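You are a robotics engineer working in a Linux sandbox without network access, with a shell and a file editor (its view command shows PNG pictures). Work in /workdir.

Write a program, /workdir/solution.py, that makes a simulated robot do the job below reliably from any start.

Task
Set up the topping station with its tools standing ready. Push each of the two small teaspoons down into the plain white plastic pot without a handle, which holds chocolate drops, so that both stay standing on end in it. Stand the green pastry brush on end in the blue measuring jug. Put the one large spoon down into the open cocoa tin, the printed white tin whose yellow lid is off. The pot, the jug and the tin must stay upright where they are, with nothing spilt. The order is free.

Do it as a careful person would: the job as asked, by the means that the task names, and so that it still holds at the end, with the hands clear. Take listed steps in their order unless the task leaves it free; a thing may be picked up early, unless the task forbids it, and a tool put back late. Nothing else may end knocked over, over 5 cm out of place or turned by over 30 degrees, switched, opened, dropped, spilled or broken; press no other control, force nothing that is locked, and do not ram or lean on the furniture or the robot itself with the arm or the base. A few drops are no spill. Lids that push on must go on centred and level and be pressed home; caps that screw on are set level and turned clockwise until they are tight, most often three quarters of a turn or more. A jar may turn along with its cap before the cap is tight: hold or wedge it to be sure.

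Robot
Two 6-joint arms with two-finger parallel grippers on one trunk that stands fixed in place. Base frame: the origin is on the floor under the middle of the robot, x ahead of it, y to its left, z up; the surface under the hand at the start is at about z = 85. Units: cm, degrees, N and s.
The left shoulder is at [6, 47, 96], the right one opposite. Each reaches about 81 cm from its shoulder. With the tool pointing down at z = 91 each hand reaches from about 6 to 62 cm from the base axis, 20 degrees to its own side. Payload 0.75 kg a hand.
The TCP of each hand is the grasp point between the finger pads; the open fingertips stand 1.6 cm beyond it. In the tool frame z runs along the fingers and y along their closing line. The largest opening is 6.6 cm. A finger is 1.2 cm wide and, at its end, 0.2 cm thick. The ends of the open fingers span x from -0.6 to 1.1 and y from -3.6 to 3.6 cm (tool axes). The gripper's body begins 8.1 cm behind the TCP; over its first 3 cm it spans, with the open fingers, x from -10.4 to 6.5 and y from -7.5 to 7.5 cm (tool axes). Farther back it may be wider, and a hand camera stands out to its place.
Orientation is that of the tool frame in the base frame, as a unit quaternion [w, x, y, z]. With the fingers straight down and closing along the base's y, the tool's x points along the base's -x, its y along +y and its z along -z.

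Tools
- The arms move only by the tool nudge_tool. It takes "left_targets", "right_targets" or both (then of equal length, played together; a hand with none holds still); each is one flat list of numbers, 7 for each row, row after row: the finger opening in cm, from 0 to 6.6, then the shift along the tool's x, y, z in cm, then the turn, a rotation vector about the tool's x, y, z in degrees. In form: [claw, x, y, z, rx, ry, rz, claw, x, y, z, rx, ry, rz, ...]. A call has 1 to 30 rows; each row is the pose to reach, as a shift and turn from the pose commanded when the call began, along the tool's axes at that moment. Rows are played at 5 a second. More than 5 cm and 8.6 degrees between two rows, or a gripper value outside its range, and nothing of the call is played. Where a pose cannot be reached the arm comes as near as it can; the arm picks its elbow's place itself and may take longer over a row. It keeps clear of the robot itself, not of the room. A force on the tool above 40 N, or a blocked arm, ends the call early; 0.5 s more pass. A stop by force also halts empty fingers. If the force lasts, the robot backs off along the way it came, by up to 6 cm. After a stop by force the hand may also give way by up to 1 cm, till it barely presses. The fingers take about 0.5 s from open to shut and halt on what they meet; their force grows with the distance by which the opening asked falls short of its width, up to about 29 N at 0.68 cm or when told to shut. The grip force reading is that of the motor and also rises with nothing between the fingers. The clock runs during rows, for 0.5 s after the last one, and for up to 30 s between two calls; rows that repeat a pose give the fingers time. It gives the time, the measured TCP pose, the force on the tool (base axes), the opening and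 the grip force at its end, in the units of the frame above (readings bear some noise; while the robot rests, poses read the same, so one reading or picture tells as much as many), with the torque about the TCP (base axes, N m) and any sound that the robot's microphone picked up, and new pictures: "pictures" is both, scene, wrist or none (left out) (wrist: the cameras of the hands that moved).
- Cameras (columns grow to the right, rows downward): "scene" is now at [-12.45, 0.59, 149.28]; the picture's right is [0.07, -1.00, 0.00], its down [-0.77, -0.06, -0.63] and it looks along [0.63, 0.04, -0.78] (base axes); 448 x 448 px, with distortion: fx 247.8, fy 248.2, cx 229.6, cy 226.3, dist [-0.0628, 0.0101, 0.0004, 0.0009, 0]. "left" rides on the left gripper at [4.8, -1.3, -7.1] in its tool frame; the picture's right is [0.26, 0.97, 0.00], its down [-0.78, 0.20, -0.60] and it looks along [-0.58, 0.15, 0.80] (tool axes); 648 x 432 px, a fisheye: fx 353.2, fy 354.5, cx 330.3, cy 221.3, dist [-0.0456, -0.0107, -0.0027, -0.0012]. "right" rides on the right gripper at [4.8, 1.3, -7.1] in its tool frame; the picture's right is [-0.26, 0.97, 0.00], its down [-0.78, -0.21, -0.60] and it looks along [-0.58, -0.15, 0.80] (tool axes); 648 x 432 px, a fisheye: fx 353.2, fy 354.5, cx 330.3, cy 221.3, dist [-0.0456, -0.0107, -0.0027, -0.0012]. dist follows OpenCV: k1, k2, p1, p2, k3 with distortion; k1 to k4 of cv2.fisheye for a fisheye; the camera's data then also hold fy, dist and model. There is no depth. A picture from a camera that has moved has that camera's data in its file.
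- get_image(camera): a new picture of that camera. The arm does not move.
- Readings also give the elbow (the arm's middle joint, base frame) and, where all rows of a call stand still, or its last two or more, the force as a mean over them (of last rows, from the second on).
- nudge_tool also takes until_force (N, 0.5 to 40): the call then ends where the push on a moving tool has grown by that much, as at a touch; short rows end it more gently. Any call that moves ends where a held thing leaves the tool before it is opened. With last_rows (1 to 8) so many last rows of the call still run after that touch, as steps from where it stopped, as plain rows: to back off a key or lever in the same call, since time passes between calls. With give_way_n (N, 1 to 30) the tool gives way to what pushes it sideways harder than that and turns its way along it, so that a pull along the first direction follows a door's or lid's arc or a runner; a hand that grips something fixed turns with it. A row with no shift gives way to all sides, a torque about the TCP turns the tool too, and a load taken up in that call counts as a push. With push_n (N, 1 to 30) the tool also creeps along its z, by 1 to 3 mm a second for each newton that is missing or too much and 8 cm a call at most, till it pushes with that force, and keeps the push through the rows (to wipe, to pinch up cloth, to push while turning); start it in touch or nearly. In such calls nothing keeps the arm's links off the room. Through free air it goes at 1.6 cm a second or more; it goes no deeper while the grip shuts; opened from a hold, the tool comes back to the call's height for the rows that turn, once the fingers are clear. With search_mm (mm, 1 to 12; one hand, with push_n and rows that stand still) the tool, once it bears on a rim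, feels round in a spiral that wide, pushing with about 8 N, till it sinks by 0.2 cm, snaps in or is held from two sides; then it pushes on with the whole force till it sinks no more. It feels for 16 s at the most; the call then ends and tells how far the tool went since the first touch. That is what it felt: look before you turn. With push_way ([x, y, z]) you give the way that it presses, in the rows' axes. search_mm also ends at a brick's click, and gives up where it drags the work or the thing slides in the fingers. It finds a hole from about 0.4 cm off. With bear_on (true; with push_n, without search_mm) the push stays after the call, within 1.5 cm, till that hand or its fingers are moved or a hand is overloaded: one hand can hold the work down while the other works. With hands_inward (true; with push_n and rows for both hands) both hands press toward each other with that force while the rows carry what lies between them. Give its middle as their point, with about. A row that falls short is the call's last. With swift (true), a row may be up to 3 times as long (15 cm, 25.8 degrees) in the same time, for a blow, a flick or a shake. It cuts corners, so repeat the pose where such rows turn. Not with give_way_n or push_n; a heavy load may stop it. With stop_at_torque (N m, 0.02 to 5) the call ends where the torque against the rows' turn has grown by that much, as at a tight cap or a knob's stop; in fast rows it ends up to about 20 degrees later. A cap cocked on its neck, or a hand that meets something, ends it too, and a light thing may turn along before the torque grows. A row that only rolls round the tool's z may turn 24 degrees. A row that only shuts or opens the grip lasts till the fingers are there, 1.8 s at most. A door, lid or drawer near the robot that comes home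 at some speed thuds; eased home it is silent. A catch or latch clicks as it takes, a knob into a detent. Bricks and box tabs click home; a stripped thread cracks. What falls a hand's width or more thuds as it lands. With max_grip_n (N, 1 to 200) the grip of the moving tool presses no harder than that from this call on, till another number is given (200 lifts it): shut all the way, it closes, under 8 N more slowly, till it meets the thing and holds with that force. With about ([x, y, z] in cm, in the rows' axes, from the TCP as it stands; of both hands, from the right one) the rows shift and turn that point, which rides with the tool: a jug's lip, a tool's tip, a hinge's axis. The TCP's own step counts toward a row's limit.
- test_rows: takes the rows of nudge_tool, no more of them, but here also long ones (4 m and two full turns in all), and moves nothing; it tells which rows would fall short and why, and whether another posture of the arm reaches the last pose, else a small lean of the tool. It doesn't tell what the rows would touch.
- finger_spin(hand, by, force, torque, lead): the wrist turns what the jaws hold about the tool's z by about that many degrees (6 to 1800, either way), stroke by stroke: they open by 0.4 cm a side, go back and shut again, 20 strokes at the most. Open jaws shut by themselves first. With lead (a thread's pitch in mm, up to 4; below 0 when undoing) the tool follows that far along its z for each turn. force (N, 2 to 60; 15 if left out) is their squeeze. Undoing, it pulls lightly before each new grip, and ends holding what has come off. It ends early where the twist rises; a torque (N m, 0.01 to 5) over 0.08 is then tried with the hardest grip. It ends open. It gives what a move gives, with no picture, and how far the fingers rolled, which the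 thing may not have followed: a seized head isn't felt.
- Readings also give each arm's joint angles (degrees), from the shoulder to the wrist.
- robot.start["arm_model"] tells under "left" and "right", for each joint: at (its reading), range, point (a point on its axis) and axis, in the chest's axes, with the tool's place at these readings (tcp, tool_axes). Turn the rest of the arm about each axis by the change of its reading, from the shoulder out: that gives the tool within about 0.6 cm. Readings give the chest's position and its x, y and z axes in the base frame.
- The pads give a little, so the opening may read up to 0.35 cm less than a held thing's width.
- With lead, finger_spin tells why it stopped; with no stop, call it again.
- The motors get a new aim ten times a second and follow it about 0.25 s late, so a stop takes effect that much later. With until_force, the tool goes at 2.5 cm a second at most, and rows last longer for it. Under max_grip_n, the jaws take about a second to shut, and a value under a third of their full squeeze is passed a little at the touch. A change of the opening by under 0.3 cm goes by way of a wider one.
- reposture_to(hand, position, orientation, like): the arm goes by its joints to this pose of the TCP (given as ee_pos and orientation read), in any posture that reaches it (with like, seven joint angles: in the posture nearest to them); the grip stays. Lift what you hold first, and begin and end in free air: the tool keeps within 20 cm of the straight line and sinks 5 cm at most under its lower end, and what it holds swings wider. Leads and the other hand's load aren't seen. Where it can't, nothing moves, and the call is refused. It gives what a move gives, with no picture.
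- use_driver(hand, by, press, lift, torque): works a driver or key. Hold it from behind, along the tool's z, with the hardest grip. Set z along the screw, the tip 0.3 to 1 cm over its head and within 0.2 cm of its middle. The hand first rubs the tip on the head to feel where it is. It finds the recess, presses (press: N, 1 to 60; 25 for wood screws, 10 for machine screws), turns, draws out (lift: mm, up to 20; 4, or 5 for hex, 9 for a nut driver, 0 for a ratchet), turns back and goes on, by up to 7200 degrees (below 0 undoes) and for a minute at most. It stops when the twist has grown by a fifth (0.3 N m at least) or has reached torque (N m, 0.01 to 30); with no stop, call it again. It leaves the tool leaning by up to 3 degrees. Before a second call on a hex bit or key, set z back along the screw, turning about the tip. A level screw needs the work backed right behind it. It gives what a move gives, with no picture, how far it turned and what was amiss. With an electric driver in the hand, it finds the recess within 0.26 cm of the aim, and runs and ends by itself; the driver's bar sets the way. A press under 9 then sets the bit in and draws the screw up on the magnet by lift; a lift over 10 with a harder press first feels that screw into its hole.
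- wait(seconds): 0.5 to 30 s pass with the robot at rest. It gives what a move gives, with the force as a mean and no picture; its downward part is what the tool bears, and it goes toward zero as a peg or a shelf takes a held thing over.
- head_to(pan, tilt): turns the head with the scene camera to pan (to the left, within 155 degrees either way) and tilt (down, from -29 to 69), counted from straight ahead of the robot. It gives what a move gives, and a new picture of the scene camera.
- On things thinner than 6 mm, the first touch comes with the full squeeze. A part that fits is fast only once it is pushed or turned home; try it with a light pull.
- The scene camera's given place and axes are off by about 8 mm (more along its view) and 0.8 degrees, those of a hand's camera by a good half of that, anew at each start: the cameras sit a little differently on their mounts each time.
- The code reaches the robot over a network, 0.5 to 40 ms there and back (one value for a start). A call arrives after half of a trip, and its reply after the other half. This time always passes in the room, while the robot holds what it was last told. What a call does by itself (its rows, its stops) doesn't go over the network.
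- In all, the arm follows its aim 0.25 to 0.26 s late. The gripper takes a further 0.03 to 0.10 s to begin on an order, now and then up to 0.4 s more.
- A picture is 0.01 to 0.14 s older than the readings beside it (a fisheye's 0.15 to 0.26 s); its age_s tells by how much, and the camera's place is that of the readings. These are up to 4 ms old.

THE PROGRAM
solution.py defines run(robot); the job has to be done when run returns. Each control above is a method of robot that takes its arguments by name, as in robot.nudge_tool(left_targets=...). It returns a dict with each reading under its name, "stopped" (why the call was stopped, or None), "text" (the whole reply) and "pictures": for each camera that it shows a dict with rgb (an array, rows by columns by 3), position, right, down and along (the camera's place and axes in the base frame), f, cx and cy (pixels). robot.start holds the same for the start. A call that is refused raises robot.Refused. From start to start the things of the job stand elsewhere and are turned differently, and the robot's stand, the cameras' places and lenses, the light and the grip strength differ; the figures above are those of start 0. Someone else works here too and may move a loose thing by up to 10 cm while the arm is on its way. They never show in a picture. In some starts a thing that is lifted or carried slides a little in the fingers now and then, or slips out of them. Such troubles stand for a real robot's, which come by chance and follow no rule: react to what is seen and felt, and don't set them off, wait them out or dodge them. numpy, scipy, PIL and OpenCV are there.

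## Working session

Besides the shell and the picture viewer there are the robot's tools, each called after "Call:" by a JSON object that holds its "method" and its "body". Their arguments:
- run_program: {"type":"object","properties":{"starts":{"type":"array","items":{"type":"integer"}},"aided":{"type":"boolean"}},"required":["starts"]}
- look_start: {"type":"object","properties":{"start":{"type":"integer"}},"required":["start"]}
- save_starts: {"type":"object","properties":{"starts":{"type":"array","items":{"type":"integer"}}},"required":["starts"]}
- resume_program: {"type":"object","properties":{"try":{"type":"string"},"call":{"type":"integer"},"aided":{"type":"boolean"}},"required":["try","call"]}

Start 0 reads:
clock: 0.0
left_ee_pos: [30.03, 47.04, 115.79]
left_orientation: [-0.003, 0.0, 1.0, 0.0]
left_force: [0.0, 0.0, -1.2]
left_torque: [-0.01, -0.06, 0.01]
left_opening: 6.61
left_grasp_force: 0.0
left_joint angles: [-0.1, -19.3, 0.0, 90.9, 0.0, 108.9, -0.2]
left_elbow: [1.7, 46.99, 126.28]
right_ee_pos: [30.07, -46.98, 115.81]
right_orientation: [-0.004, -0.001, 1.0, 0.002]
right_force: [0.2, 0.8, 1.0]
right_torque: [0.02, 0.03, -0.02]
right_opening: 6.61
right_grasp_force: 0.0
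right_joint angles: [-0.1, -19.2, 0.0, 90.7, 0.2, 108.9, -0.2]
right_elbow: [1.8, -47.0, 126.29]
chest position: [0.02, -0.0, 96.01]
chest axes: [[1.0, 0.0, 0.0], [0.0, 1.0, 0.0], [0.0, 0.0, 1.0]]
head pan, tilt: [4.1, 50.9]
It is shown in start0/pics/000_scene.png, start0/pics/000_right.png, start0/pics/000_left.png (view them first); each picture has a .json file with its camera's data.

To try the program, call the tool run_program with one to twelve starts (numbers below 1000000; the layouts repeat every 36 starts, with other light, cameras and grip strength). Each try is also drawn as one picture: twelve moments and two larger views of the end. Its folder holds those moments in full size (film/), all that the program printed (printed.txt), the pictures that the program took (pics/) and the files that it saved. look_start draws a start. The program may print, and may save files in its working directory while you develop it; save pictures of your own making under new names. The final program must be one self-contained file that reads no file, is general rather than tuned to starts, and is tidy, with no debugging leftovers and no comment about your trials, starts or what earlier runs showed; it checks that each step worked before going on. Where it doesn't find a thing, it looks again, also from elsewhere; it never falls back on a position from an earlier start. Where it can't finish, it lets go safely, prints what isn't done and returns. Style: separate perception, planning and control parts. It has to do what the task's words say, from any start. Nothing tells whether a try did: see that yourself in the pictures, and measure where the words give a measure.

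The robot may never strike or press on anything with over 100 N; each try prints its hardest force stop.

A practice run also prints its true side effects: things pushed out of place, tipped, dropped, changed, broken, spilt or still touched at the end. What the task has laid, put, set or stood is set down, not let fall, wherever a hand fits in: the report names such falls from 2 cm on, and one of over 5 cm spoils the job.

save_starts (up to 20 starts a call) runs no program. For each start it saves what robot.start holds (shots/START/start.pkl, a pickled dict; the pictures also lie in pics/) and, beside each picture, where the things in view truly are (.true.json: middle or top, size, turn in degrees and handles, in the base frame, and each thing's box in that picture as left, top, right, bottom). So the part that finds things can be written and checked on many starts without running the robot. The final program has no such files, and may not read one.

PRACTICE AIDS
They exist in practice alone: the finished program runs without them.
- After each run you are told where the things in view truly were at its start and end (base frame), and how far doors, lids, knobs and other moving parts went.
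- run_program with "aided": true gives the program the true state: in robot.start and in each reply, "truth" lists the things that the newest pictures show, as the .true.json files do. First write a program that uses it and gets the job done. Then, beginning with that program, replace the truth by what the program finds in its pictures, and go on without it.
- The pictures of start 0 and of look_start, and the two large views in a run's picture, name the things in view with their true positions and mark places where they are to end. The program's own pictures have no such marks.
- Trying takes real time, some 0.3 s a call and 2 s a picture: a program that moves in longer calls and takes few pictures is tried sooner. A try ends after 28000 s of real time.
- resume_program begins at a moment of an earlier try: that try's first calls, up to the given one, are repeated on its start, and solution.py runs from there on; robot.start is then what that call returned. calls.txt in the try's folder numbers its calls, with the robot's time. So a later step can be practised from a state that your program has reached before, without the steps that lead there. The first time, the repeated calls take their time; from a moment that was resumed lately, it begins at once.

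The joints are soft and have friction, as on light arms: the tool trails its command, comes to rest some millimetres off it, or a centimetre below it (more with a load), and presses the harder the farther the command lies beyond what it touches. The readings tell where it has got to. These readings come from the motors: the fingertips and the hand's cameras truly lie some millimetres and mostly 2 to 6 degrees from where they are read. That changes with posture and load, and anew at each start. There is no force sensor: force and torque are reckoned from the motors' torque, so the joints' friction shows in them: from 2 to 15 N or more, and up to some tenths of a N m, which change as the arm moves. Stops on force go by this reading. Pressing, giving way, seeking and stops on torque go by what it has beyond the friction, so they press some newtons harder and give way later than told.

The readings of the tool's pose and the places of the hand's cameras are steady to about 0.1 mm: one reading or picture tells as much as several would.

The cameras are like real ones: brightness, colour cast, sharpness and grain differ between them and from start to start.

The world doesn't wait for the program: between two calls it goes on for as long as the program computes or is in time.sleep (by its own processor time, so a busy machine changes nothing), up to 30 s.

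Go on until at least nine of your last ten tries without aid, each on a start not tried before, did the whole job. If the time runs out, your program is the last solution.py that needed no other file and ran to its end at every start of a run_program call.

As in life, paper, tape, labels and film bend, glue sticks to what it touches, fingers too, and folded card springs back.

```bash
cd /workdir; ls -laR . | head -50; for f in start0/pics/*.json; do echo $f; cat $f; echo; done; nproc; free -g; python3 -c "import cv2, scipy, numpy; print(cv2.__version__, scipy.__version__, numpy.__version__)"; pip list 2>/dev/null
```

```text
.:
total 16
drwxr-xr-x  4 agent agent 4096 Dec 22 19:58 .
drwxr-xr-x 22 root  root  4096 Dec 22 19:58 ..
drwxr-xr-x  2 agent agent 4096 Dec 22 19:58 pics
drwxr-xr-x  3 agent agent 4096 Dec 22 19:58 start0

./pics:
total 8
drwxr-xr-x 2 agent agent 4096 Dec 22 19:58 .
drwxr-xr-x 4 agent agent 4096 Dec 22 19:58 ..

./start0:
total 12
drwxr-xr-x 3 agent agent 4096 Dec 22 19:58 .
drwxr-xr-x 4 agent agent 4096 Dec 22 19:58 ..
drwxr-xr-x 2 agent agent 4096 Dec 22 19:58 pics

./start0/pics:
total 1004
drwxr-xr-x 2 agent agent   4096 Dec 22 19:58 .
drwxr-xr-x 3 agent agent   4096 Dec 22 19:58 ..
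-rw-r--r-- 1 agent agent    272 Jan  1  1970 000_left.json
-rw-r--r-- 1 agent agent 339256 Jan  1  1970 000_left.png
-rw-r--r-- 1 agent agent    276 Jan  1  1970 000_right.json
-rw-r--r-- 1 agent agent 421647 Jan  1  1970 000_right.png
-rw-r--r-- 1 agent agent    272 Jan  1  1970 000_scene.json
-rw-r--r-- 1 agent agent 244035 Jan  1  1970 000_scene.png
start0/pics/000_left.json
{"position": [25.25, 45.9, 122.92], "right": [-0.256, 0.9666, 0.003], "down": [0.7801, 0.2048, 0.5911], "along": [0.5708, 0.1537, -0.8066], "f": 353.2, "cx": 330.3, "cy": 221.3, "fy": 354.5, "dist": [-0.0456, -0.0107, -0.0027, -0.0012], "model": "fisheye", "age_s": 0.182}
start0/pics/000_right.json
{"position": [25.31, -45.8, 122.94], "right": [0.2545, 0.9671, 0.0023], "down": [0.7799, -0.2067, 0.5907], "along": [0.5718, -0.1485, -0.8069], "f": 353.2, "cx": 330.3, "cy": 221.3, "fy": 354.5, "dist": [-0.0456, -0.0107, -0.0027, -0.0012], "model": "fisheye", "age_s": 0.233}
start0/pics/000_scene.json
{"position": [-12.45, 0.59, 149.28], "right": [0.0714, -0.9974, 0.0], "down": [-0.7741, -0.0554, -0.6306], "along": [0.629, 0.045, -0.7761], "f": 247.8, "cx": 229.6, "cy": 226.3, "fy": 248.2, "dist": [-0.0628, 0.0101, 0.0004, 0.0009, 0], "model": "radial", "age_s": 0.129}
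2
               total        used        free      shared  buff/cache   available
Mem:               3           0           3           0           0           3
Swap:              0           0           0
4.12.0 1.16.1 2.3.5
```

View /workdir/start0/pics/000_scene.png

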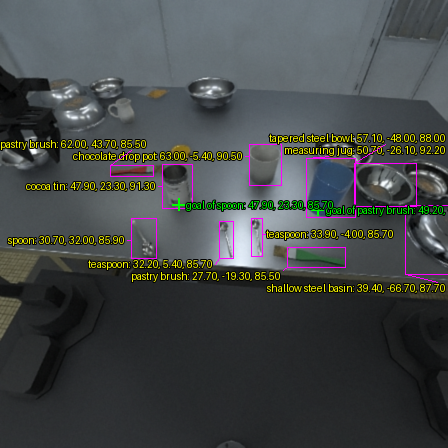

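View /workdir/start0/pics/000_right.png

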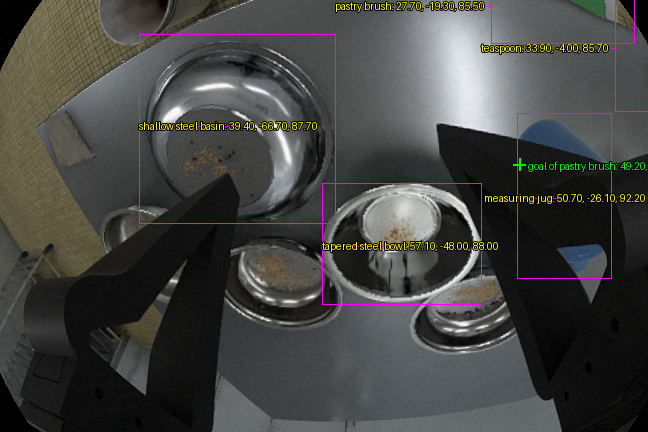

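View /workdir/start0/pics/000_left.png

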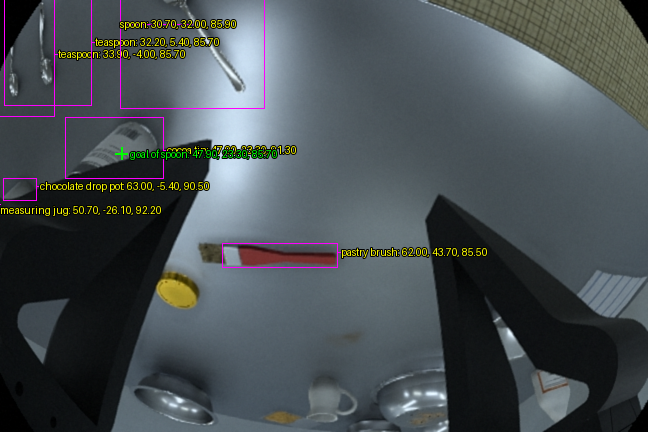

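Call:
{"method": "save_starts", "body": {"starts": [0,1,2,3,4,5,6,7,8,9,10,11,12,13,14,15,16,17,18,19]}}

```text
shots/0: start.pkl, pics/000_scene.true.json, pics/000_right.true.json, pics/000_left.true.json
shots/1: start.pkl, pics/000_scene.true.json, pics/000_right.true.json, pics/000_left.true.json
shots/2: start.pkl, pics/000_scene.true.json, pics/000_right.true.json, pics/000_left.true.json
shots/3: start.pkl, pics/000_scene.true.json, pics/000_right.true.json, pics/000_left.true.json
shots/4: start.pkl, pics/000_scene.true.json, pics/000_right.true.json, pics/000_left.true.json
shots/5: start.pkl, pics/000_scene.true.json, pics/000_right.true.json, pics/000_left.true.json
shots/6: start.pkl, pics/000_scene.true.json, pics/000_right.true.json, pics/000_left.true.json
shots/7: start.pkl, pics/000_scene.true.json, pics/000_right.true.json, pics/000_left.true.json
shots/8: start.pkl, pics/000_scene.true.json, pics/000_right.true.json, pics/000_left.true.json
shots/9: start.pkl, pics/000_scene.true.json, pics/000_right.true.json, pics/000_left.true.json
shots/10: start.pkl, pics/000_scene.true.json, pics/000_right.true.json, pics/000_left.true.json
shots/11: start.pkl, pics/000_scene.true.json, pics/000_right.true.json, pics/000_left.true.json
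shots/12: start.pkl, pics/000_scene.true.json, pics/000_right.true.json, pics/000_left.true.json
shots/13: start.pkl, pics/000_scene.true.json, pics/000_right.true.json, pics/000_left.true.json
shots/14: start.pkl, pics/000_scene.true.json, pics/000_right.true.json, pics/000_left.true.json
shots/15: start.pkl, pics/000_scene.true.json, pics/000_right.true.json, pics/000_left.true.json
shots/16: start.pkl, pics/000_scene.true.json, pics/000_right.true.json, pics/000_left.true.json
shots/17: start.pkl, pics/000_scene.true.json, pics/000_right.true.json, pics/000_left.true.json
shots/18: start.pkl, pics/000_scene.true.json, pics/000_right.true.json, pics/000_left.true.json
shots/19: start.pkl, pics/000_scene.true.json, pics/000_right.true.json, pics/000_left.true.json
```

Call:
{"method": "look_start", "body": {"start": 1}}

```text
clock: 0.0
left_ee_pos: [30.09, 46.94, 117.87]
left_orientation: [-0.003, 0.0, 1.0, 0.0]
left_force: [1.5, 0.5, 0.4]
left_torque: [0.0, 0.04, 0.04]
left_opening: 6.6
left_grasp_force: 0.1
left_joint angles: [0.1, -17.8, 0.0, 85.4, 0.1, 112.8, 0.1]
left_elbow: [2.52, 47.01, 126.38]
right_ee_pos: [29.63, -19.48, 118.19]
right_orientation: [-0.003, 0.0, 1.0, -0.004]
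right_force: [-0.2, 0.6, 0.4]
right_torque: [-0.03, 0.03, 0.0]
right_opening: 6.6
right_grasp_force: 0.0
right_joint angles: [49.4, 6.9, 0.0, 57.3, 0.0, 116.5, 49.3]
right_elbow: [12.19, -39.8, 125.12]
chest position: [-0.01, 0.01, 96.0]
chest axes: [[1.0, -0.0002, 0.0], [0.0002, 1.0, 0.0], [0.0, 0.0, 1.0]]
head pan, tilt: [-4.3, 43.0]
pictures: runs/002_start1/pics/000_scene.png, runs/002_start1/pics/000_right.png, runs/002_start1/pics/000_left.png
```

Call:
{"method": "save_starts", "body": {"starts": [20,21,22,23,24,25,26,27,28,29,30,31,32,33,34,35]}}

```text
shots/20: start.pkl, pics/000_scene.true.json, pics/000_right.true.json, pics/000_left.true.json
shots/21: start.pkl, pics/000_scene.true.json, pics/000_right.true.json, pics/000_left.true.json
shots/22: start.pkl, pics/000_scene.true.json, pics/000_right.true.json, pics/000_left.true.json
shots/23: start.pkl, pics/000_scene.true.json, pics/000_right.true.json, pics/000_left.true.json
shots/24: start.pkl, pics/000_scene.true.json, pics/000_right.true.json, pics/000_left.true.json
shots/25: start.pkl, pics/000_scene.true.json, pics/000_right.true.json, pics/000_left.true.json
shots/26: start.pkl, pics/000_scene.true.json, pics/000_right.true.json, pics/000_left.true.json
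shots/27: start.pkl, pics/000_scene.true.json, pics/000_right.true.json, pics/000_left.true.json
shots/28: start.pkl, pics/000_scene.true.json, pics/000_right.true.json, pics/000_left.true.json
shots/29: start.pkl, pics/000_scene.true.json, pics/000_right.true.json, pics/000_left.true.json
shots/30: start.pkl, pics/000_scene.true.json, pics/000_right.true.json, pics/000_left.true.json
shots/31: start.pkl, pics/000_scene.true.json, pics/000_right.true.json, pics/000_left.true.json
shots/32: start.pkl, pics/000_scene.true.json, pics/000_right.true.json, pics/000_left.true.json
shots/33: start.pkl, pics/000_scene.true.json, pics/000_right.true.json, pics/000_left.true.json
shots/34: start.pkl, pics/000_scene.true.json, pics/000_right.true.json, pics/000_left.true.json
shots/35: start.pkl, pics/000_scene.true.json, pics/000_right.true.json, pics/000_left.true.json
```

```bash
cd /workdir; ls shots/0 shots/0/pics; cat shots/0/pics/000_scene.true.json; echo; python3 -c "
import pickle
s=pickle.load(open('shots/0/start.pkl','rb'))
for k,v in s.items():
    if k=='pictures':
        for c,p in v.items(): print(c,{kk:(vv if kk!='rgb' else vv.shape) for kk,vv in p.items()})
    else: print(k,v)
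"
```

```text
shots/0:
pics
start.pkl

shots/0/pics:
000_left.json
000_left.png
000_left.true.json
000_right.json
000_right.png
000_right.true.json
000_scene.json
000_scene.png
000_scene.true.json
{"time_s": 0.0, "things": [{"name": "teaspoon", "centre": [33.9, -4.0, 85.7], "size": [14.0, 2.9, 1.4], "yaw": 9.0, "tilt": 0, "foot_top_z": [85.0, 86.4], "handles": [[32.0, -4.3, 85.7]], "box": [251, 218, 262, 256]}, {"name": "chocolate drop pot", "centre": [63.0, -5.4, 90.5], "size": [11.0, 10.7, 11.0], "yaw": 132.0, "tilt": 0, "foot_top_z": [85.0, 96.0], "box": [249, 144, 281, 185]}, {"name": "teaspoon", "centre": [32.2, 5.4, 85.7], "size": [14.0, 2.9, 1.4], "yaw": 17.0, "tilt": 0, "foot_top_z": [85.0, 86.4], "handles": [[30.4, 4.8, 85.7]], "box": [219, 221, 233, 258]}, {"name": "pastry brush", "centre": [27.7, -19.3, 85.5], "size": [21.0, 3.8, 1.1], "yaw": 82.0, "tilt": 0, "foot_top_z": [84.9, 86.1], "box": [287, 247, 345, 267]}, {"name": "measuring jug", "centre": [50.7, -26.1, 92.2], "size": [17.3, 12.0, 14.5], "yaw": 5.0, "tilt": 0, "foot_top_z": [85.0, 99.5], "handles": [[58.7, -25.4, 93.0]], "box": [306, 158, 355, 217]}, {"name": "spoon", "centre": [30.7, 32.0, 85.9], "size": [18.9, 3.9, 1.8], "yaw": -141.0, "tilt": 0, "foot_top_z": [85.0, 86.8], "handles": [[32.7, 33.7, 85.8]], "box": [131, 218, 156, 258]}, {"name": "cocoa tin", "centre": [47.9, 23.3, 91.3], "size": [7.8, 7.8, 12.6], "yaw": 141.0, "tilt": 0, "foot_top_z": [85.0, 97.6], "box": [162, 164, 192, 208]}, {"name": "shallow steel basin", "centre": [39.4, -66.7, 87.7], "size": [26.5, 26.5, 5.4], "yaw": -90.0, "tilt": 180, "foot_top_z": [85.0, 90.4], "box": [405, 205, 469, 274]}, {"name": "tapered steel bowl", "centre": [57.1, -48.0, 88.0], "size": [20.8, 20.8, 6.1], "yaw": -90.0, "tilt": 0, "foot_top_z": [85.0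, 91.1], "box": [354, 163, 416, 206]}, {"name": "pastry brush", "centre": [62.0, 43.7, 85.5], "size": [21.0, 3.8, 1.1], "yaw": -78.0, "tilt": 0, "foot_top_z": [84.9, 86.1], "box": [110, 165, 153, 176]}]}
stopped None
text clock: 0.0
left_ee_pos: [30.03, 47.04, 115.79]
left_orientation: [-0.003, 0.0, 1.0, 0.0]
left_force: [0.0, 0.0, -1.2]
left_torque: [-0.01, -0.06, 0.01]
left_opening: 6.61
left_grasp_force: 0.0
left_joint angles: [-0.1, -19.3, 0.0, 90.9, 0.0, 108.9, -0.2]
left_elbow: [1.7, 46.99, 126.28]
right_ee_pos: [30.07, -46.98, 115.81]
right_orientation: [-0.004, -0.001, 1.0, 0.002]
right_force: [0.2, 0.8, 1.0]
right_torque: [0.02, 0.03, -0.02]
right_opening: 6.61
right_grasp_force: 0.0
right_joint angles: [-0.1, -19.2, 0.0, 90.7, 0.2, 108.9, -0.2]
right_elbow: [1.8, -47.0, 126.29]
chest position: [0.02, -0.0, 96.01]
chest axes: [[1.0, 0.0, 0.0], [0.0, 1.0, 0.0], [0.0, 0.0, 1.0]]
head pan, tilt: [4.1, 50.9]
clock 0.0
left_ee_pos [30.03, 47.04, 115.79]
left_orientation [-0.003, 0.0, 1.0, 0.0]
left_force [0.0, 0.0, -1.2]
left_torque [-0.01, -0.06, 0.01]
left_opening 6.61
left_grasp_force 0.0
left_joint angles [-0.1, -19.3, 0.0, 90.9, 0.0, 108.9, -0.2]
left_elbow [1.7, 46.99, 126.28]
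right_ee_pos [30.07, -46.98, 115.81]
right_orientation [-0.004, -0.001, 1.0, 0.002]
right_force [0.2, 0.8, 1.0]
right_torque [0.02, 0.03, -0.02]
right_opening 6.61
right_grasp_force 0.0
right_joint angles [-0.1, -19.2, 0.0, 90.7, 0.2, 108.9, -0.2]
right_elbow [1.8, -47.0, 126.29]
chest position [0.02, -0.0, 96.01]
chest axes [[1.0, 0.0, 0.0], [0.0, 1.0, 0.0], [0.0, 0.0, 1.0]]
head pan, tilt [4.1, 50.9]
scene {'position': array([-12.45,   0.59, 149.28]), 'right': array([ 0.0714, -0.9974,  0.    ]), 'down': array([-0.7741, -0.0554, -0.6306]), 'along': array([ 0.629 ,  0.045 , -0.7761]), 'f': 247.8, 'cx': 229.6, 'cy': 226.3, 'fy': 248.2, 'dist': array([-0.0628,  0.0101,  0.0004,  0.0009,  0.    ]), 'model': 'radial', 'age_s': 0.129, 'rgb': (448, 448, 3)}
right {'position': array([ 25.31, -45.8 , 122.94]), 'right': array([0.2545, 0.9671, 0.0023]), 'down': array([ 0.7799, -0.2067,  0.5907]), 'along': array([ 0.5718, -0.1485, -0.8069]), 'f': 353.2, 'cx': 330.3, 'cy': 221.3, 'fy': 354.5, 'dist': array([-0.0456, -0.0107, -0.0027, -0.0012]), 'model': 'fisheye', 'age_s': 0.233, 'rgb': (432, 648, 3)}
left {'position': array([ 25.25,  45.9 , 122.92]), 'right': array([-0.256 ,  0.9666,  0.003 ]), 'down': array([0.7801, 0.2048, 0.5911]), 'along': array([ 0.5708,  0.1537, -0.8066]), 'f': 353.2, 'cx': 330.3, 'cy': 221.3, 'fy': 354.5, 'dist': array([-0.0456, -0.0107, -0.0027, -0.0012]), 'model': 'fisheye', 'age_s': 0.182, 'rgb': (432, 648, 3)}
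arm_model {'left': {'at': [-0.12, -19.27, 0.0, 90.86, 0.0, 108.89, -0.2], 'range': [[-175.0, 175.0], [-104.0, 70.0], [0.0, 0.0], [2.0, 178.0], [-175.0, 175.0], [-105.0, 126.0], [-175.0, 175.0]], 'point': [[6.0, 47.0, -4.8], [6.0, 47.0, 0.0], [6.0, 47.0, 0.0], [1.72, 46.99, 30.28], [20.7, 47.03, 36.6], [30.19, 47.05, 39.76], [30.1, 47.05, 29.29]], 'axis': [[0.0, 0.0, -1.0], [-0.0021, 1.0, 0.0], [0.0, 0.0, 0.0], [-0.0021, 1.0, 0.0], [-0.9488, -0.002, -0.3158], [-0.0021, 1.0, 0.0], [0.0083, 0.0, 1.0]], 'slides': [False, False, False, False, False, False, False], 'tcp': [30.03, 47.05, 19.79], 'tool_axes': [[-1.0, 0.0006, 0.0075], [0.0006, 1.0, 0.0], [-0.0075, 0.0, -1.0]]}, 'right': {'at': [-0.11, -19.21, 0.0, 90.74, 0.16, 108.89, -0.15], 'range': [[-175.0, 175.0], [-104.0, 70.0], [0.0, 0.0], [2.0, 178.0], [-175.0, 175.0], [-105.0, 126.0], [-175.0, 175.0]], 'point': [[6.0, -47.0, -4.81], [6.0, -47.0, 0.0], [6.0, -47.0, 0.0], [1.75, -46.99, 30.29], [20.72, -47.03, 36.63], [30.21, -47.05, 39.79], [30.13, -47.02, 29.32]], 'axis': [[0.0, 0.0, 1.0], [0.0019, 1.0, 0.0], [0.0, 0.0, 0.0], [0.0019, 1.0, 0.0], [0.9485, -0.0018, 0.3169], [0.001, 1.0, 0.0027], [-0.0072, 0.0027, -1.0]], 'slides': [False, False, False, False, False, False, False], 'tcp': [30.07, -46.99, 19.82], 'tool_axes': [[-1.0, -0.0009, 0.0065], [-0.0009, 1.0, 0.0027], [-0.0065, 0.0027, -1.0]]}}
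```

View /workdir/runs/002_start1/pics/000_scene.png

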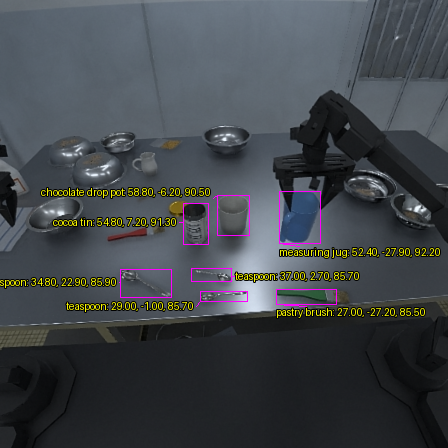

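```bash
cd /workdir; mkdir -p dev; cat > dev/survey.py <<'E'
import json,pickle,numpy as np,cv2
for s in range(36):
    st=pickle.load(open(f'shots/{s}/start.pkl','rb'))
    T={}
    for c in ['scene','left','right']:
        for t in json.load(open(f'shots/{s}/pics/000_{c}.true.json'))['things']:
            T[(t['name'],tuple(t['centre']))]=t
    print('==',s,'L',st['left_ee_pos'],'R',st['right_ee_pos'],'head',st['head pan, tilt'],'chest',st['chest position'], st['pictures']['scene']['position'], st['pictures']['scene']['f'])
    for k in sorted(T):
        t=T[k]; print('   ',t['name'],t['centre'],t['size'],t['yaw'],t['tilt'],t['foot_top_z'],t.get('handles',''))
E
python3 dev/survey.py > dev/survey.txt; head -120 dev/survey.txt; grep == dev/survey.txt
python3 - <<'E'
import pickle,numpy as np,cv2
for g in range(4):
    ims=[]
    for s in range(g*9,g*9+9):
        st=pickle.load(open(f'/workdir/shots/{s}/start.pkl','rb'))
        im=st['pictures']['scene']['rgb'][60:360,:,::-1].copy()
        im=cv2.resize(im,None,fx=1.4,fy=1.4,interpolation=cv2.INTER_CUBIC)
        cv2.putText(im,str(s),(5,20),0,0.7,(0,255,255),2)
        ims.append(im)
    cv2.imwrite(f'/workdir/dev/sheet{g}.png',np.vstack([np.hstack(ims[i*3:i*3+3]) for i in range(3)]))
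E
```

```text
== 0 L [30.03, 47.04, 115.79] R [30.07, -46.98, 115.81] head [4.1, 50.9] chest [0.02, -0.0, 96.01] [-12.45   0.59 149.28] 247.8
    chocolate drop pot [63.0, -5.4, 90.5] [11.0, 10.7, 11.0] 132.0 0 [85.0, 96.0] 
    cocoa tin [47.9, 23.3, 91.3] [7.8, 7.8, 12.6] 141.0 0 [85.0, 97.6] 
    measuring jug [50.7, -26.1, 92.2] [17.3, 12.0, 14.5] 5.0 0 [85.0, 99.5] [[58.7, -25.4, 93.0]]
    pastry brush [27.7, -19.3, 85.5] [21.0, 3.8, 1.1] 82.0 0 [84.9, 86.1] 
    pastry brush [62.0, 43.7, 85.5] [21.0, 3.8, 1.1] -78.0 0 [84.9, 86.1] 
    shallow steel basin [39.4, -66.7, 87.7] [26.5, 26.5, 5.4] -90.0 180 [85.0, 90.4] 
    spoon [30.7, 32.0, 85.9] [18.9, 3.9, 1.8] -141.0 0 [85.0, 86.8] [[32.7, 33.7, 85.8]]
    tapered steel bowl [57.1, -48.0, 88.0] [20.8, 20.8, 6.1] -90.0 0 [85.0, 91.1] 
    teaspoon [32.2, 5.4, 85.7] [14.0, 2.9, 1.4] 17.0 0 [85.0, 86.4] [[30.4, 4.8, 85.7]]
    teaspoon [33.9, -4.0, 85.7] [14.0, 2.9, 1.4] 9.0 0 [85.0, 86.4] [[32.0, -4.3, 85.7]]
== 1 L [30.09, 46.94, 117.87] R [29.63, -19.48, 118.19] head [-4.3, 43.0] chest [-0.01, 0.01, 96.0] [-11.67  -0.68 150.48] 257.8
    chocolate drop pot [58.8, -6.2, 90.5] [11.0, 10.7, 11.0] -150.0 0 [85.0, 96.0] 
    cocoa tin [54.8, 7.2, 91.3] [7.8, 7.8, 12.6] 13.0 0 [85.0, 97.6] 
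    measuring jug [52.4, -27.9, 92.2] [17.3, 12.0, 14.5] 134.0 0 [85.0, 99.5] [[46.8, -22.1, 93.0]]
    pastry brush [27.0, -27.2, 85.5] [21.0, 3.8, 1.1] -100.0 0 [84.9, 86.1] 
    spoon [34.8, 22.9, 85.9] [18.9, 3.9, 1.8] 60.0 0 [85.0, 86.8] [[33.5, 20.6, 85.8]]
    teaspoon [29.0, -1.0, 85.7] [14.0, 2.9, 1.4] 96.0 0 [85.0, 86.4] [[29.2, -2.9, 85.7]]
    teaspoon [37.0, 2.7, 85.7] [14.0, 2.9, 1.4] -115.0 0 [85.0, 86.4] [[37.8, 4.5, 85.7]]
== 2 L [26.71, 11.48, 118.14] R [30.04, -47.06, 115.82] head [3.1, 39.0] chest [-0.0, 0.0, 96.0] [-11.33   0.51 151.12] 239.7
    chocolate drop pot [61.3, 3.5, 90.5] [11.0, 10.7, 11.0] -75.0 0 [85.0, 96.0] 
    cocoa tin [49.7, 28.1, 91.3] [7.8, 7.8, 12.6] -93.0 0 [85.0, 97.6] 
    measuring jug [63.8, -27.0, 92.2] [17.3, 12.0, 14.5] 52.0 0 [85.0, 99.5] [[68.8, -20.6, 93.0]]
    pastry brush [39.6, -21.7, 85.5] [21.0, 3.8, 1.1] -54.0 0 [84.9, 86.1] 
    spoon [39.1, 31.7, 85.9] [18.9, 3.9, 1.8] -97.0 0 [85.0, 86.8] [[39.4, 34.3, 85.8]]
    teaspoon [39.0, 1.2, 85.7] [14.0, 2.9, 1.4] -150.0 0 [85.0, 86.4] [[40.7, 2.2, 85.7]]
    teaspoon [47.5, 15.4, 85.7] [14.0, 2.9, 1.4] -78.0 0 [85.0, 86.4] [[47.1, 17.3, 85.7]]
== 3 L [30.04, 47.02, 115.82] R [31.79, -30.94, 120.36] head [-11.4, 40.5] chest [0.01, 0.0, 96.0] [-11.62  -1.82 150.88] 215.7
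    chocolate drop pot [71.1, -15.8, 90.5] [11.0, 10.7, 11.0] 75.0 0 [85.0, 96.0] 
    cocoa tin [45.1, -0.1, 91.3] [7.8, 7.8, 12.6] -71.0 0 [85.0, 97.6] 
    measuring jug [61.2, -36.9, 92.2] [17.3, 12.0, 14.5] 34.0 0 [85.0, 99.5] [[67.8, -32.4, 93.0]]
    pastry brush [33.8, -36.3, 85.5] [21.0, 3.8, 1.1] -175.0 0 [84.9, 86.1] 
    spoon [28.4, 14.7, 85.9] [18.9, 3.9, 1.8] -58.0 0 [85.0, 86.8] [[27.0, 16.9, 85.8]]
    teaspoon [31.0, -14.2, 85.7] [14.0, 2.9, 1.4] -127.0 0 [85.0, 86.4] [[32.2, -12.7, 85.7]]
    teaspoon [45.8, -21.1, 85.7] [14.0, 2.9, 1.4] 172.0 0 [85.0, 86.4] [[47.7, -21.4, 85.7]]
== 4 L [29.69, 19.39, 118.25] R [30.02, -47.0, 115.84] head [7.6, 43.6] chest [0.02, 0.0, 95.99] [-11.79   1.19 150.38] 240.8
    chocolate drop pot [63.1, 12.3, 90.5] [11.0, 10.7, 11.0] -31.0 0 [85.0, 96.0] 
    cocoa tin [62.4, 26.1, 91.3] [7.8, 7.8, 12.6] -80.0 0 [85.0, 97.6] 
    measuring jug [50.5, -14.8, 92.2] [17.3, 12.0, 14.5] -83.0 0 [85.0, 99.5] [[51.4, -22.7, 93.0]]
    pastry brush [32.6, -6.3, 85.5] [21.0, 3.8, 1.1] -140.0 0 [84.9, 86.1] 
    spoon [38.7, 39.0, 85.9] [18.9, 3.9, 1.8] -76.0 0 [85.0, 86.8] [[38.1, 41.6, 85.8]]
    tapered steel bowl [57.1, -63.0, 88.0] [20.8, 20.8, 6.1] -90.0 0 [85.0, 91.1] 
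    teaspoon [30.8, 21.2, 85.7] [14.0, 2.9, 1.4] 4.0 0 [85.0, 86.4] [[28.9, 21.1, 85.7]]
    teaspoon [49.7, 17.4, 85.7] [14.0, 2.9, 1.4] -101.0 0 [85.0, 86.4] [[50.1, 19.3, 85.7]]
== 5 L [28.89, 20.58, 118.23] R [30.06, -47.0, 115.81] head [2.0, 44.9] chest [-0.0, -0.01, 95.99] [-11.83   0.31 150.18] 199.3
    chocolate drop pot [67.8, 10.8, 90.5] [11.0, 10.7, 11.0] -57.0 0 [85.0, 96.0] 
    cocoa tin [68.8, 28.9, 91.3] [7.8, 7.8, 12.6] -66.0 0 [85.0, 97.6] 
    measuring jug [61.8, -22.7, 92.2] [17.3, 12.0, 14.5] -38.0 0 [85.0, 99.5] [[68.1, -27.7, 93.0]]
    pastry brush [40.5, -15.6, 85.5] [21.0, 3.8, 1.1] -137.0 0 [84.9, 86.1] 
    spoon [47.2, 41.6, 85.9] [18.9, 3.9, 1.8] -60.0 0 [85.0, 86.8] [[45.9, 43.9, 85.8]]
    teaspoon [34.5, 31.6, 85.7] [14.0, 2.9, 1.4] 117.0 0 [85.0, 86.4] [[35.4, 29.9, 85.7]]
    teaspoon [43.7, 7.7, 85.7] [14.0, 2.9, 1.4] 42.0 0 [85.0, 86.4] [[42.3, 6.4, 85.7]]
== 6 L [30.08, 47.04, 115.79] R [30.6, -17.87, 118.19] head [-2.5, 45.9] chest [-0.0, -0.0, 96.0] [-11.92  -0.39 150.03] 193.2
    chocolate drop pot [65.6, -3.8, 90.5] [11.0, 10.7, 11.0] -82.0 0 [85.0, 96.0] 
    cocoa tin [46.4, 21.0, 91.3] [7.8, 7.8, 12.6] -177.0 0 [85.0, 97.6] 
    measuring jug [49.5, -28.4, 92.2] [17.3, 12.0, 14.5] -35.0 0 [85.0, 99.5] [[56.0, -33.1, 93.0]]
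    pastry brush [27.5, -26.4, 85.5] [21.0, 3.8, 1.1] -97.0 0 [84.9, 86.1] 
    pastry brush [57.2, 40.0, 85.5] [21.0, 3.8, 1.1] -78.0 0 [84.9, 86.1] 
    spoon [36.8, 26.1, 85.9] [18.9, 3.9, 1.8] -90.0 0 [85.0, 86.8] [[36.8, 28.7, 85.8]]
    teaspoon [38.4, 10.4, 85.7] [14.0, 2.9, 1.4] 6.0 0 [85.0, 86.4] [[36.5, 10.2, 85.7]]
    teaspoon [39.8, -9.1, 85.7] [14.0, 2.9, 1.4] 174.0 0 [85.0, 86.4] [[41.7, -9.3, 85.7]]
== 7 L [30.0, 46.99, 115.79] R [25.2, -14.35, 118.17] head [-7.3, 37.5] chest [-0.01, -0.01, 96.01] [-11.28  -1.21 151.38] 220.0
    chocolate drop pot [54.6, -9.9, 90.5] [11.0, 10.7, 11.0] -109.0 0 [85.0, 96.0] 
    cocoa tin [62.0, 6.7, 91.3] [7.8, 7.8, 12.6] -10.0 0 [85.0, 97.6] 
    measuring jug [65.8, -28.7, 92.2] [17.3, 12.0, 14.5] -68.0 0 [85.0, 99.5] [[68.8, -36.1, 93.0]]
    pastry brush [30.7, -35.8, 85.5] [21.0, 3.8, 1.1] -60.0 0 [84.9, 86.1] 
    spoon [43.9, 17.3, 85.9] [18.9, 3.9, 1.8] 97.0 0 [85.0, 86.8] [[44.2, 14.7, 85.8]]
    teaspoon [31.6, -8.6, 85.7] [14.0, 2.9, 1.4] -71.0 0 [85.0, 86.4] [[30.9, -6.8, 85.7]]
    teaspoon [41.7, -16.6, 85.7] [14.0, 2.9, 1.4] 60.0 0 [85.0, 86.4] [[40.7, -18.3, 85.7]]
== 8 L [27.25, 22.74, 118.25] R [30.05, -47.0, 115.81] head [8.6, 49.4] chest [0.01, 0.0, 96.0] [-12.36   1.26 149.5 ] 200.2
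    chocolate drop pot [68.3, 14.5, 90.5] [11.0, 10.7, 11.0] -120.0 0 [85.0, 96.0] 
    cocoa tin [60.2, 34.7, 91.3] [7.8, 7.8, 12.6] 5.0 0 [85.0, 97.6] 
    measuring jug [69.0, -9.0, 92.2] [17.3, 12.0, 14.5] 25.0 0 [85.0, 99.5] [[76.3, -5.5, 93.0]]
    pastry brush [31.4, -13.5, 85.5] [21.0, 3.8, 1.1] 58.0 0 [84.9, 86.1] 
    shallow steel basin [39.4, -66.7, 87.7] [26.5, 26.5, 5.4] -90.0 180 [85.0, 90.4] 
    spoon [37.7, 43.0, 85.9] [18.9, 3.9, 1.8] 103.0 0 [85.0, 86.8] [[38.3, 40.4, 85.8]]
    tapered steel bowl [57.1, -48.0, 88.0] [20.8, 20.8, 6.1] -90.0 0 [85.0, 91.1] 
    teaspoon [42.0, 26.4, 85.7] [14.0, 2.9, 1.4] -9.0 0 [85.0, 86.4] [[40.1, 26.7, 85.7]]
    teaspoon [48.9, 12.7, 85.7] [14.0, 2.9, 1.4] -111.0 0 [85.0, 86.4] [[49.6, 14.5, 85.7]]
== 9 L [30.19, 18.68, 118.19] R [26.48, -11.85, 118.15] head [10.2, 49.1] chest [0.0, 0.01, 95.99] [-12.37   1.51 149.54] 233.7
    chocolate drop pot [61.3, 4.2, 90.5] [11.0, 10.7, 11.0] 31.0 0 [85.0, 96.0] 
    cocoa tin [64.0, 20.5, 91.3] [7.8, 7.8, 12.6] 97.0 0 [85.0, 97.6] 
    measuring jug [68.6, -17.1, 92.2] [17.3, 12.0, 14.5] -173.0 0 [85.0, 99.5] [[60.7, -18.1, 93.0]]
    pastry brush [44.5, -17.1, 85.5] [21.0, 3.8, 1.1] 3.0 0 [84.9, 86.1] 
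    spoon [38.2, 31.7, 85.9] [18.9, 3.9, 1.8] -125.0 0 [85.0, 86.8] [[39.7, 33.9, 85.8]]
    teaspoon [33.8, -6.8, 85.7] [14.0, 2.9, 1.4] 2.0 0 [85.0, 86.4] [[31.9, -6.9, 85.7]]
    teaspoon [38.9, 10.0, 85.7] [14.0, 2.9, 1.4] 11.0 0 [85.0, 86.4] [[37.0, 9.6, 85.7]]
== 10 L [26.48, 12.04, 118.13] R [26.84, -11.06, 118.18] head [0.2, 48.8] chest [-0.0, -0.0, 96.0] [-1.2200e+01  3.0000e-02  1.4959e+02] 251.4
    chocolate drop pot [61.8, -1.1, 90.5] [11.0, 10.7, 11.0] 45.0 0 [85.0, 96.0] 
    cocoa tin [57.3, 13.7, 91.3] [7.8, 7.8, 12.6] 66.0 0 [85.0, 97.6] 
    measuring jug [62.5, -22.1, 92.2] [17.3, 12.0, 14.5] -139.0 0 [85.0, 99.5] [[56.4, -27.3, 93.0]]
    pastry brush [34.0, -25.3, 85.5] [21.0, 3.8, 1.1] 150.0 0 [84.9, 86.1] 
    spoon [36.3, 22.6, 85.9] [18.9, 3.9, 1.8] 141.0 0 [85.0, 86.8] [[38.3, 20.9, 85.8]]
    teaspoon [27.0, 3.6, 85.7] [14.0, 2.9, 1.4] 99.0 0 [85.0, 86.4] [[27.3, 1.7, 85.7]]
    teaspoon [42.2, -7.4, 85.7] [14.0, 2.9, 1.4] -168.0 0 [85.0, 86.4] [[44.1, -7.0, 85.7]]
== 11 L [29.87, 29.34, 118.27] R [30.07, -46.94, 115.82] head [9.7, 42.8] chest [-0.01, -0.0, 96.01] [-11.76   1.53 150.51] 242.5
    chocolate drop pot [59.1, 12.2, 90.5] [11.0, 10.7, 11.0] -30.0 0 [85.0, 96.0] 
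    cocoa tin [58.8, 29.7, 91.3] [7.8, 7.8, 12.6] -26.0 0 [85.0, 97.6] 
    measuring jug [55.0, -8.1, 92.2] [17.3, 12.0, 14.5] -51.0 0 [85.0, 99.5] [[60.1, -14.4, 93.0]]
    pastry brush [31.2, 2.1, 85.5] [21.0, 3.8, 1.1] 173.0 0 [84.9, 86.1] 
    spoon [40.6, 42.8, 85.9] [18.9, 3.9, 1.8] -15.0 0 [85.0, 86.8] [[38.1, 43.5, 85.8]]
    tapered steel bowl [57.1, -63.0, 88.0] [20.8, 20.8, 6.1] -90.0 0 [85.0, 91.1] 
    teaspoon [29.3, 24.5, 85.7] [14.0, 2.9, 1.4] 133.0 0 [85.0, 86.4] [[30.6, 23.1, 85.7]]
    teaspoon [43.3, 11.9, 85.7] [14.0, 2.9, 1.4] 0.0 0 [85.0, 86.4] [[41.4, 11.9, 85.7]]
== 12 L [26.9, 11.07, 118.15] R [30.53, -18.06, 118.19] head [-6.9, 33.9] chest [0.01, 0.0, 95.99] [-11.04  -1.16 151.98] 206.1
    chocolate drop pot [57.5, -1.5, 90.5] [11.0, 10.7, 11.0] -129.0 0 [85.0, 96.0] 
    cocoa tin [61.3, 15.6, 91.3] [7.8, 7.8, 12.6] -94.0 0 [85.0, 97.6] 
    measuring jug [66.8, -22.7, 92.2] [17.3, 12.0, 14.5] 106.0 0 [85.0, 99.5] [[64.5, -15.0, 93.0]]
    pastry brush [37.4, -29.3, 85.5] [21.0, 3.8, 1.1] 85.0 0 [84.9, 86.1] 
    spoon [43.8, 21.4, 85.9] [18.9, 3.9, 1.8] -178.0 0 [85.0, 86.8] [[46.4, 21.5, 85.8]]
    teaspoon [39.8, 5.4, 85.7] [14.0, 2.9, 1.4] -10.0 0 [85.0, 86.4] [[37.9, 5.7, 85.7]]
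    teaspoon [43.8, -8.3, 85.7] [14.0, 2.9, 1.4] -111.0 0 [85.0, 86.4] [[44.5, -6.5, 85.7]]
== 13 L [30.07, 46.96, 117.79] R [28.52, -21.02, 118.24] head [-13.6, 38.7] chest [-0.0, -0.01, 95.99] [-11.55  -2.2  151.18] 242.4
    chocolate drop pot [58.3, -19.3, 90.5] [11.0, 10.7, 11.0] -12.0 0 [85.0, 96.0] 
    cocoa tin [59.5, -5.4, 91.3] [7.8, 7.8, 12.6] -112.0 0 [85.0, 97.6] 
    measuring jug [69.9, -37.2, 92.2] [17.3, 12.0, 14.5] 29.0 0 [85.0, 99.5] [[76.9, -33.2, 93.0]]
    pastry brush [37.5, -45.6, 85.5] [21.0, 3.8, 1.1] -75.0 0 [84.9, 86.1] 
    spoon [44.9, 6.6, 85.9] [18.9, 3.9, 1.8] 52.0 0 [85.0, 86.8] [[43.3, 4.5, 85.8]]
    teaspoon [31.7, -5.6, 85.7] [14.0, 2.9, 1.4] 89.0 0 [85.0, 86.4] [[31.7, -7.5, 85.7]]
    teaspoon [41.8, -18.9, 85.7] [14.0, 2.9, 1.4] 121.0 0 [85.0, 86.4] [[42.8, -20.6, 85.7]]
== 0 L [30.03, 47.04, 115.79] R [30.07, -46.98, 115.81] head [4.1, 50.9] chest [0.02, -0.0, 96.01] [-12.45   0.59 149.28] 247.8
== 1 L [30.09, 46.94, 117.87] R [29.63, -19.48, 118.19] head [-4.3, 43.0] chest [-0.01, 0.01, 96.0] [-11.67  -0.68 150.48] 257.8
== 2 L [26.71, 11.48, 118.14] R [30.04, -47.06, 115.82] head [3.1, 39.0] chest [-0.0, 0.0, 96.0] [-11.33   0.51 151.12] 239.7
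== 3 L [30.04, 47.02, 115.82] R [31.79, -30.94, 120.36] head [-11.4, 40.5] chest [0.01, 0.0, 96.0] [-11.62  -1.82 150.88] 215.7
== 4 L [29.69, 19.39, 118.25] R [30.02, -47.0, 115.84] head [7.6, 43.6] chest [0.02, 0.0, 95.99] [-11.79   1.19 150.38] 240.8
== 5 L [28.89, 20.58, 118.23] R [30.06, -47.0, 115.81] head [2.0, 44.9] chest [-0.0, -0.01, 95.99] [-11.83   0.31 150.18] 199.3
== 6 L [30.08, 47.04, 115.79] R [30.6, -17.87, 118.19] head [-2.5, 45.9] chest [-0.0, -0.0, 96.0] [-11.92  -0.39 150.03] 193.2
== 7 L [30.0, 46.99, 115.79] R [25.2, -14.35, 118.17] head [-7.3, 37.5] chest [-0.01, -0.01, 96.01] [-11.28  -1.21 151.38] 220.0
== 8 L [27.25, 22.74, 118.25] R [30.05, -47.0, 115.81] head [8.6, 49.4] chest [0.01, 0.0, 96.0] [-12.36   1.26 149.5 ] 200.2
== 9 L [30.19, 18.68, 118.19] R [26.48, -11.85, 118.15] head [10.2, 49.1] chest [0.0, 0.01, 95.99] [-12.37   1.51 149.54] 233.7
== 10 L [26.48, 12.04, 118.13] R [26.84, -11.06, 118.18] head [0.2, 48.8] chest [-0.0, -0.0, 96.0] [-1.2200e+01  3.0000e-02  1.4959e+02] 251.4
== 11 L [29.87, 29.34, 118.27] R [30.07, -46.94, 115.82] head [9.7, 42.8] chest [-0.01, -0.0, 96.01] [-11.76   1.53 150.51] 242.5
== 12 L [26.9, 11.07, 118.15] R [30.53, -18.06, 118.19] head [-6.9, 33.9] chest [0.01, 0.0, 95.99] [-11.04  -1.16 151.98] 206.1
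== 13 L [30.07, 46.96, 117.79] R [28.52, -21.02, 118.24] head [-13.6, 38.7] chest [-0.0, -0.01, 95.99] [-11.55  -2.2  151.18] 242.4
== 14 L [26.13, 12.68, 118.22] R [30.03, -47.0, 115.81] head [-3.8, 49.1] chest [-0.0, -0.01, 96.01] [-12.25  -0.56 149.54] 236.5
== 15 L [26.45, 11.95, 118.17] R [27.07, -10.43, 118.07] head [1.4, 39.8] chest [0.01, -0.0, 96.0] [-11.38   0.22 151.  ] 236.0
== 16 L [30.06, 47.02, 117.95] R [25.44, -14.02, 118.17] head [4.5, 45.5] chest [-0.0, 0.02, 96.0] [-11.91   0.7  150.09] 205.0
== 17 L [30.05, 46.97, 115.84] R [26.83, -23.17, 120.23] head [-13.1, 44.0] chest [-0.0, 0.0, 96.0] [-11.97  -2.03 150.33] 223.4
== 18 L [30.36, 18.28, 118.2] R [30.07, -47.02, 115.78] head [1.0, 45.8] chest [-0.01, -0.01, 96.0] [-11.9    0.16 150.05] 237.7
== 19 L [30.05, 47.02, 117.86] R [29.71, -29.45, 118.24] head [-24.1, 54.7] chest [0.0, 0.0, 96.0] [-13.54  -3.2  148.74] 194.8
== 20 L [30.03, 46.99, 115.79] R [29.97, -29.2, 120.58] head [-14.2, 46.3] chest [-0.01, 0.01, 96.0] [-12.22  -2.14 149.96] 221.2
== 21 L [30.06, 47.03, 117.82] R [29.5, -19.69, 118.2] head [-11.7, 51.1] chest [-0.02, 0.01, 95.99] [-12.61  -1.67 149.26] 242.2
== 22 L [30.09, 46.98, 115.8] R [28.52, -20.97, 118.3] head [-3.7, 46.3] chest [-0.0, -0.02, 96.0] [-11.96  -0.56 149.97] 195.3
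== 23 L [30.04, 46.96, 117.8] R [26.17, -12.67, 118.16] head [-6.5, 52.1] chest [0.0, -0.03, 95.99] [-12.61  -0.92 149.11] 196.6
== 24 L [30.04, 46.97, 117.96] R [30.56, -28.57, 118.27] head [-5.7, 48.7] chest [0.0, 0.01, 95.99] [-12.23  -0.84 149.6 ] 212.2
== 25 L [26.8, 23.1, 118.26] R [30.06, -46.96, 115.85] head [12.7, 44.7] chest [-0.01, -0.02, 96.01] [-12.02   1.95 150.21] 228.2
== 26 L [30.03, 46.96, 117.85] R [27.11, -22.79, 118.26] head [-18.5, 45.7] chest [0.0, -0.0, 96.0] [-12.34  -2.79 150.06] 232.6
== 27 L [26.66, 11.56, 118.12] R [30.06, -46.99, 115.83] head [0.0, 51.6] chest [-0.0, -0.0, 96.0] [-1.235e+01 -1.000e-02  1.490e+02] 208.9
== 28 L [30.01, 18.93, 118.24] R [30.04, -47.01, 115.83] head [-0.4, 48.5] chest [0.01, -0.0, 96.01] [-1.2170e+01 -5.0000e-02  1.4964e+02] 216.9
== 29 L [30.04, 47.03, 117.96] R [25.53, -13.77, 118.2] head [-8.4, 44.7] chest [-0.01, 0.02, 95.97] [-11.89  -1.3  150.22] 256.2
== 30 L [30.05, 46.99, 117.77] R [26.95, -10.72, 118.17] head [-9.6, 43.6] chest [-0.01, 0.0, 96.0] [-11.83  -1.5  150.38] 226.4
== 31 L [30.08, 47.02, 117.93] R [30.2, -18.58, 118.23] head [-4.8, 42.0] chest [0.01, -0.01, 95.99] [-11.6   -0.77 150.63] 196.2
== 32 L [30.04, 47.03, 117.9] R [28.46, -21.12, 118.2] head [-8.7, 49.3] chest [0.01, 0.01, 96.0] [-12.35  -1.28 149.52] 241.2
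== 33 L [30.06, 46.96, 117.86] R [27.29, -22.58, 118.27] head [-12.9, 45.4] chest [0.01, 0.0, 95.99] [-12.09  -1.98 150.11] 262.9
== 34 L [30.01, 18.97, 118.22] R [30.08, -47.06, 115.78] head [7.4, 52.5] chest [-0.01, 0.01, 96.0] [-12.66   1.04 149.06] 199.7
== 35 L [26.83, 11.14, 118.2] R [26.21, -12.51, 118.11] head [-12.3, 50.1] chest [0.02, 0.02, 96.0] [-12.53  -1.78 149.39] 196.8
```

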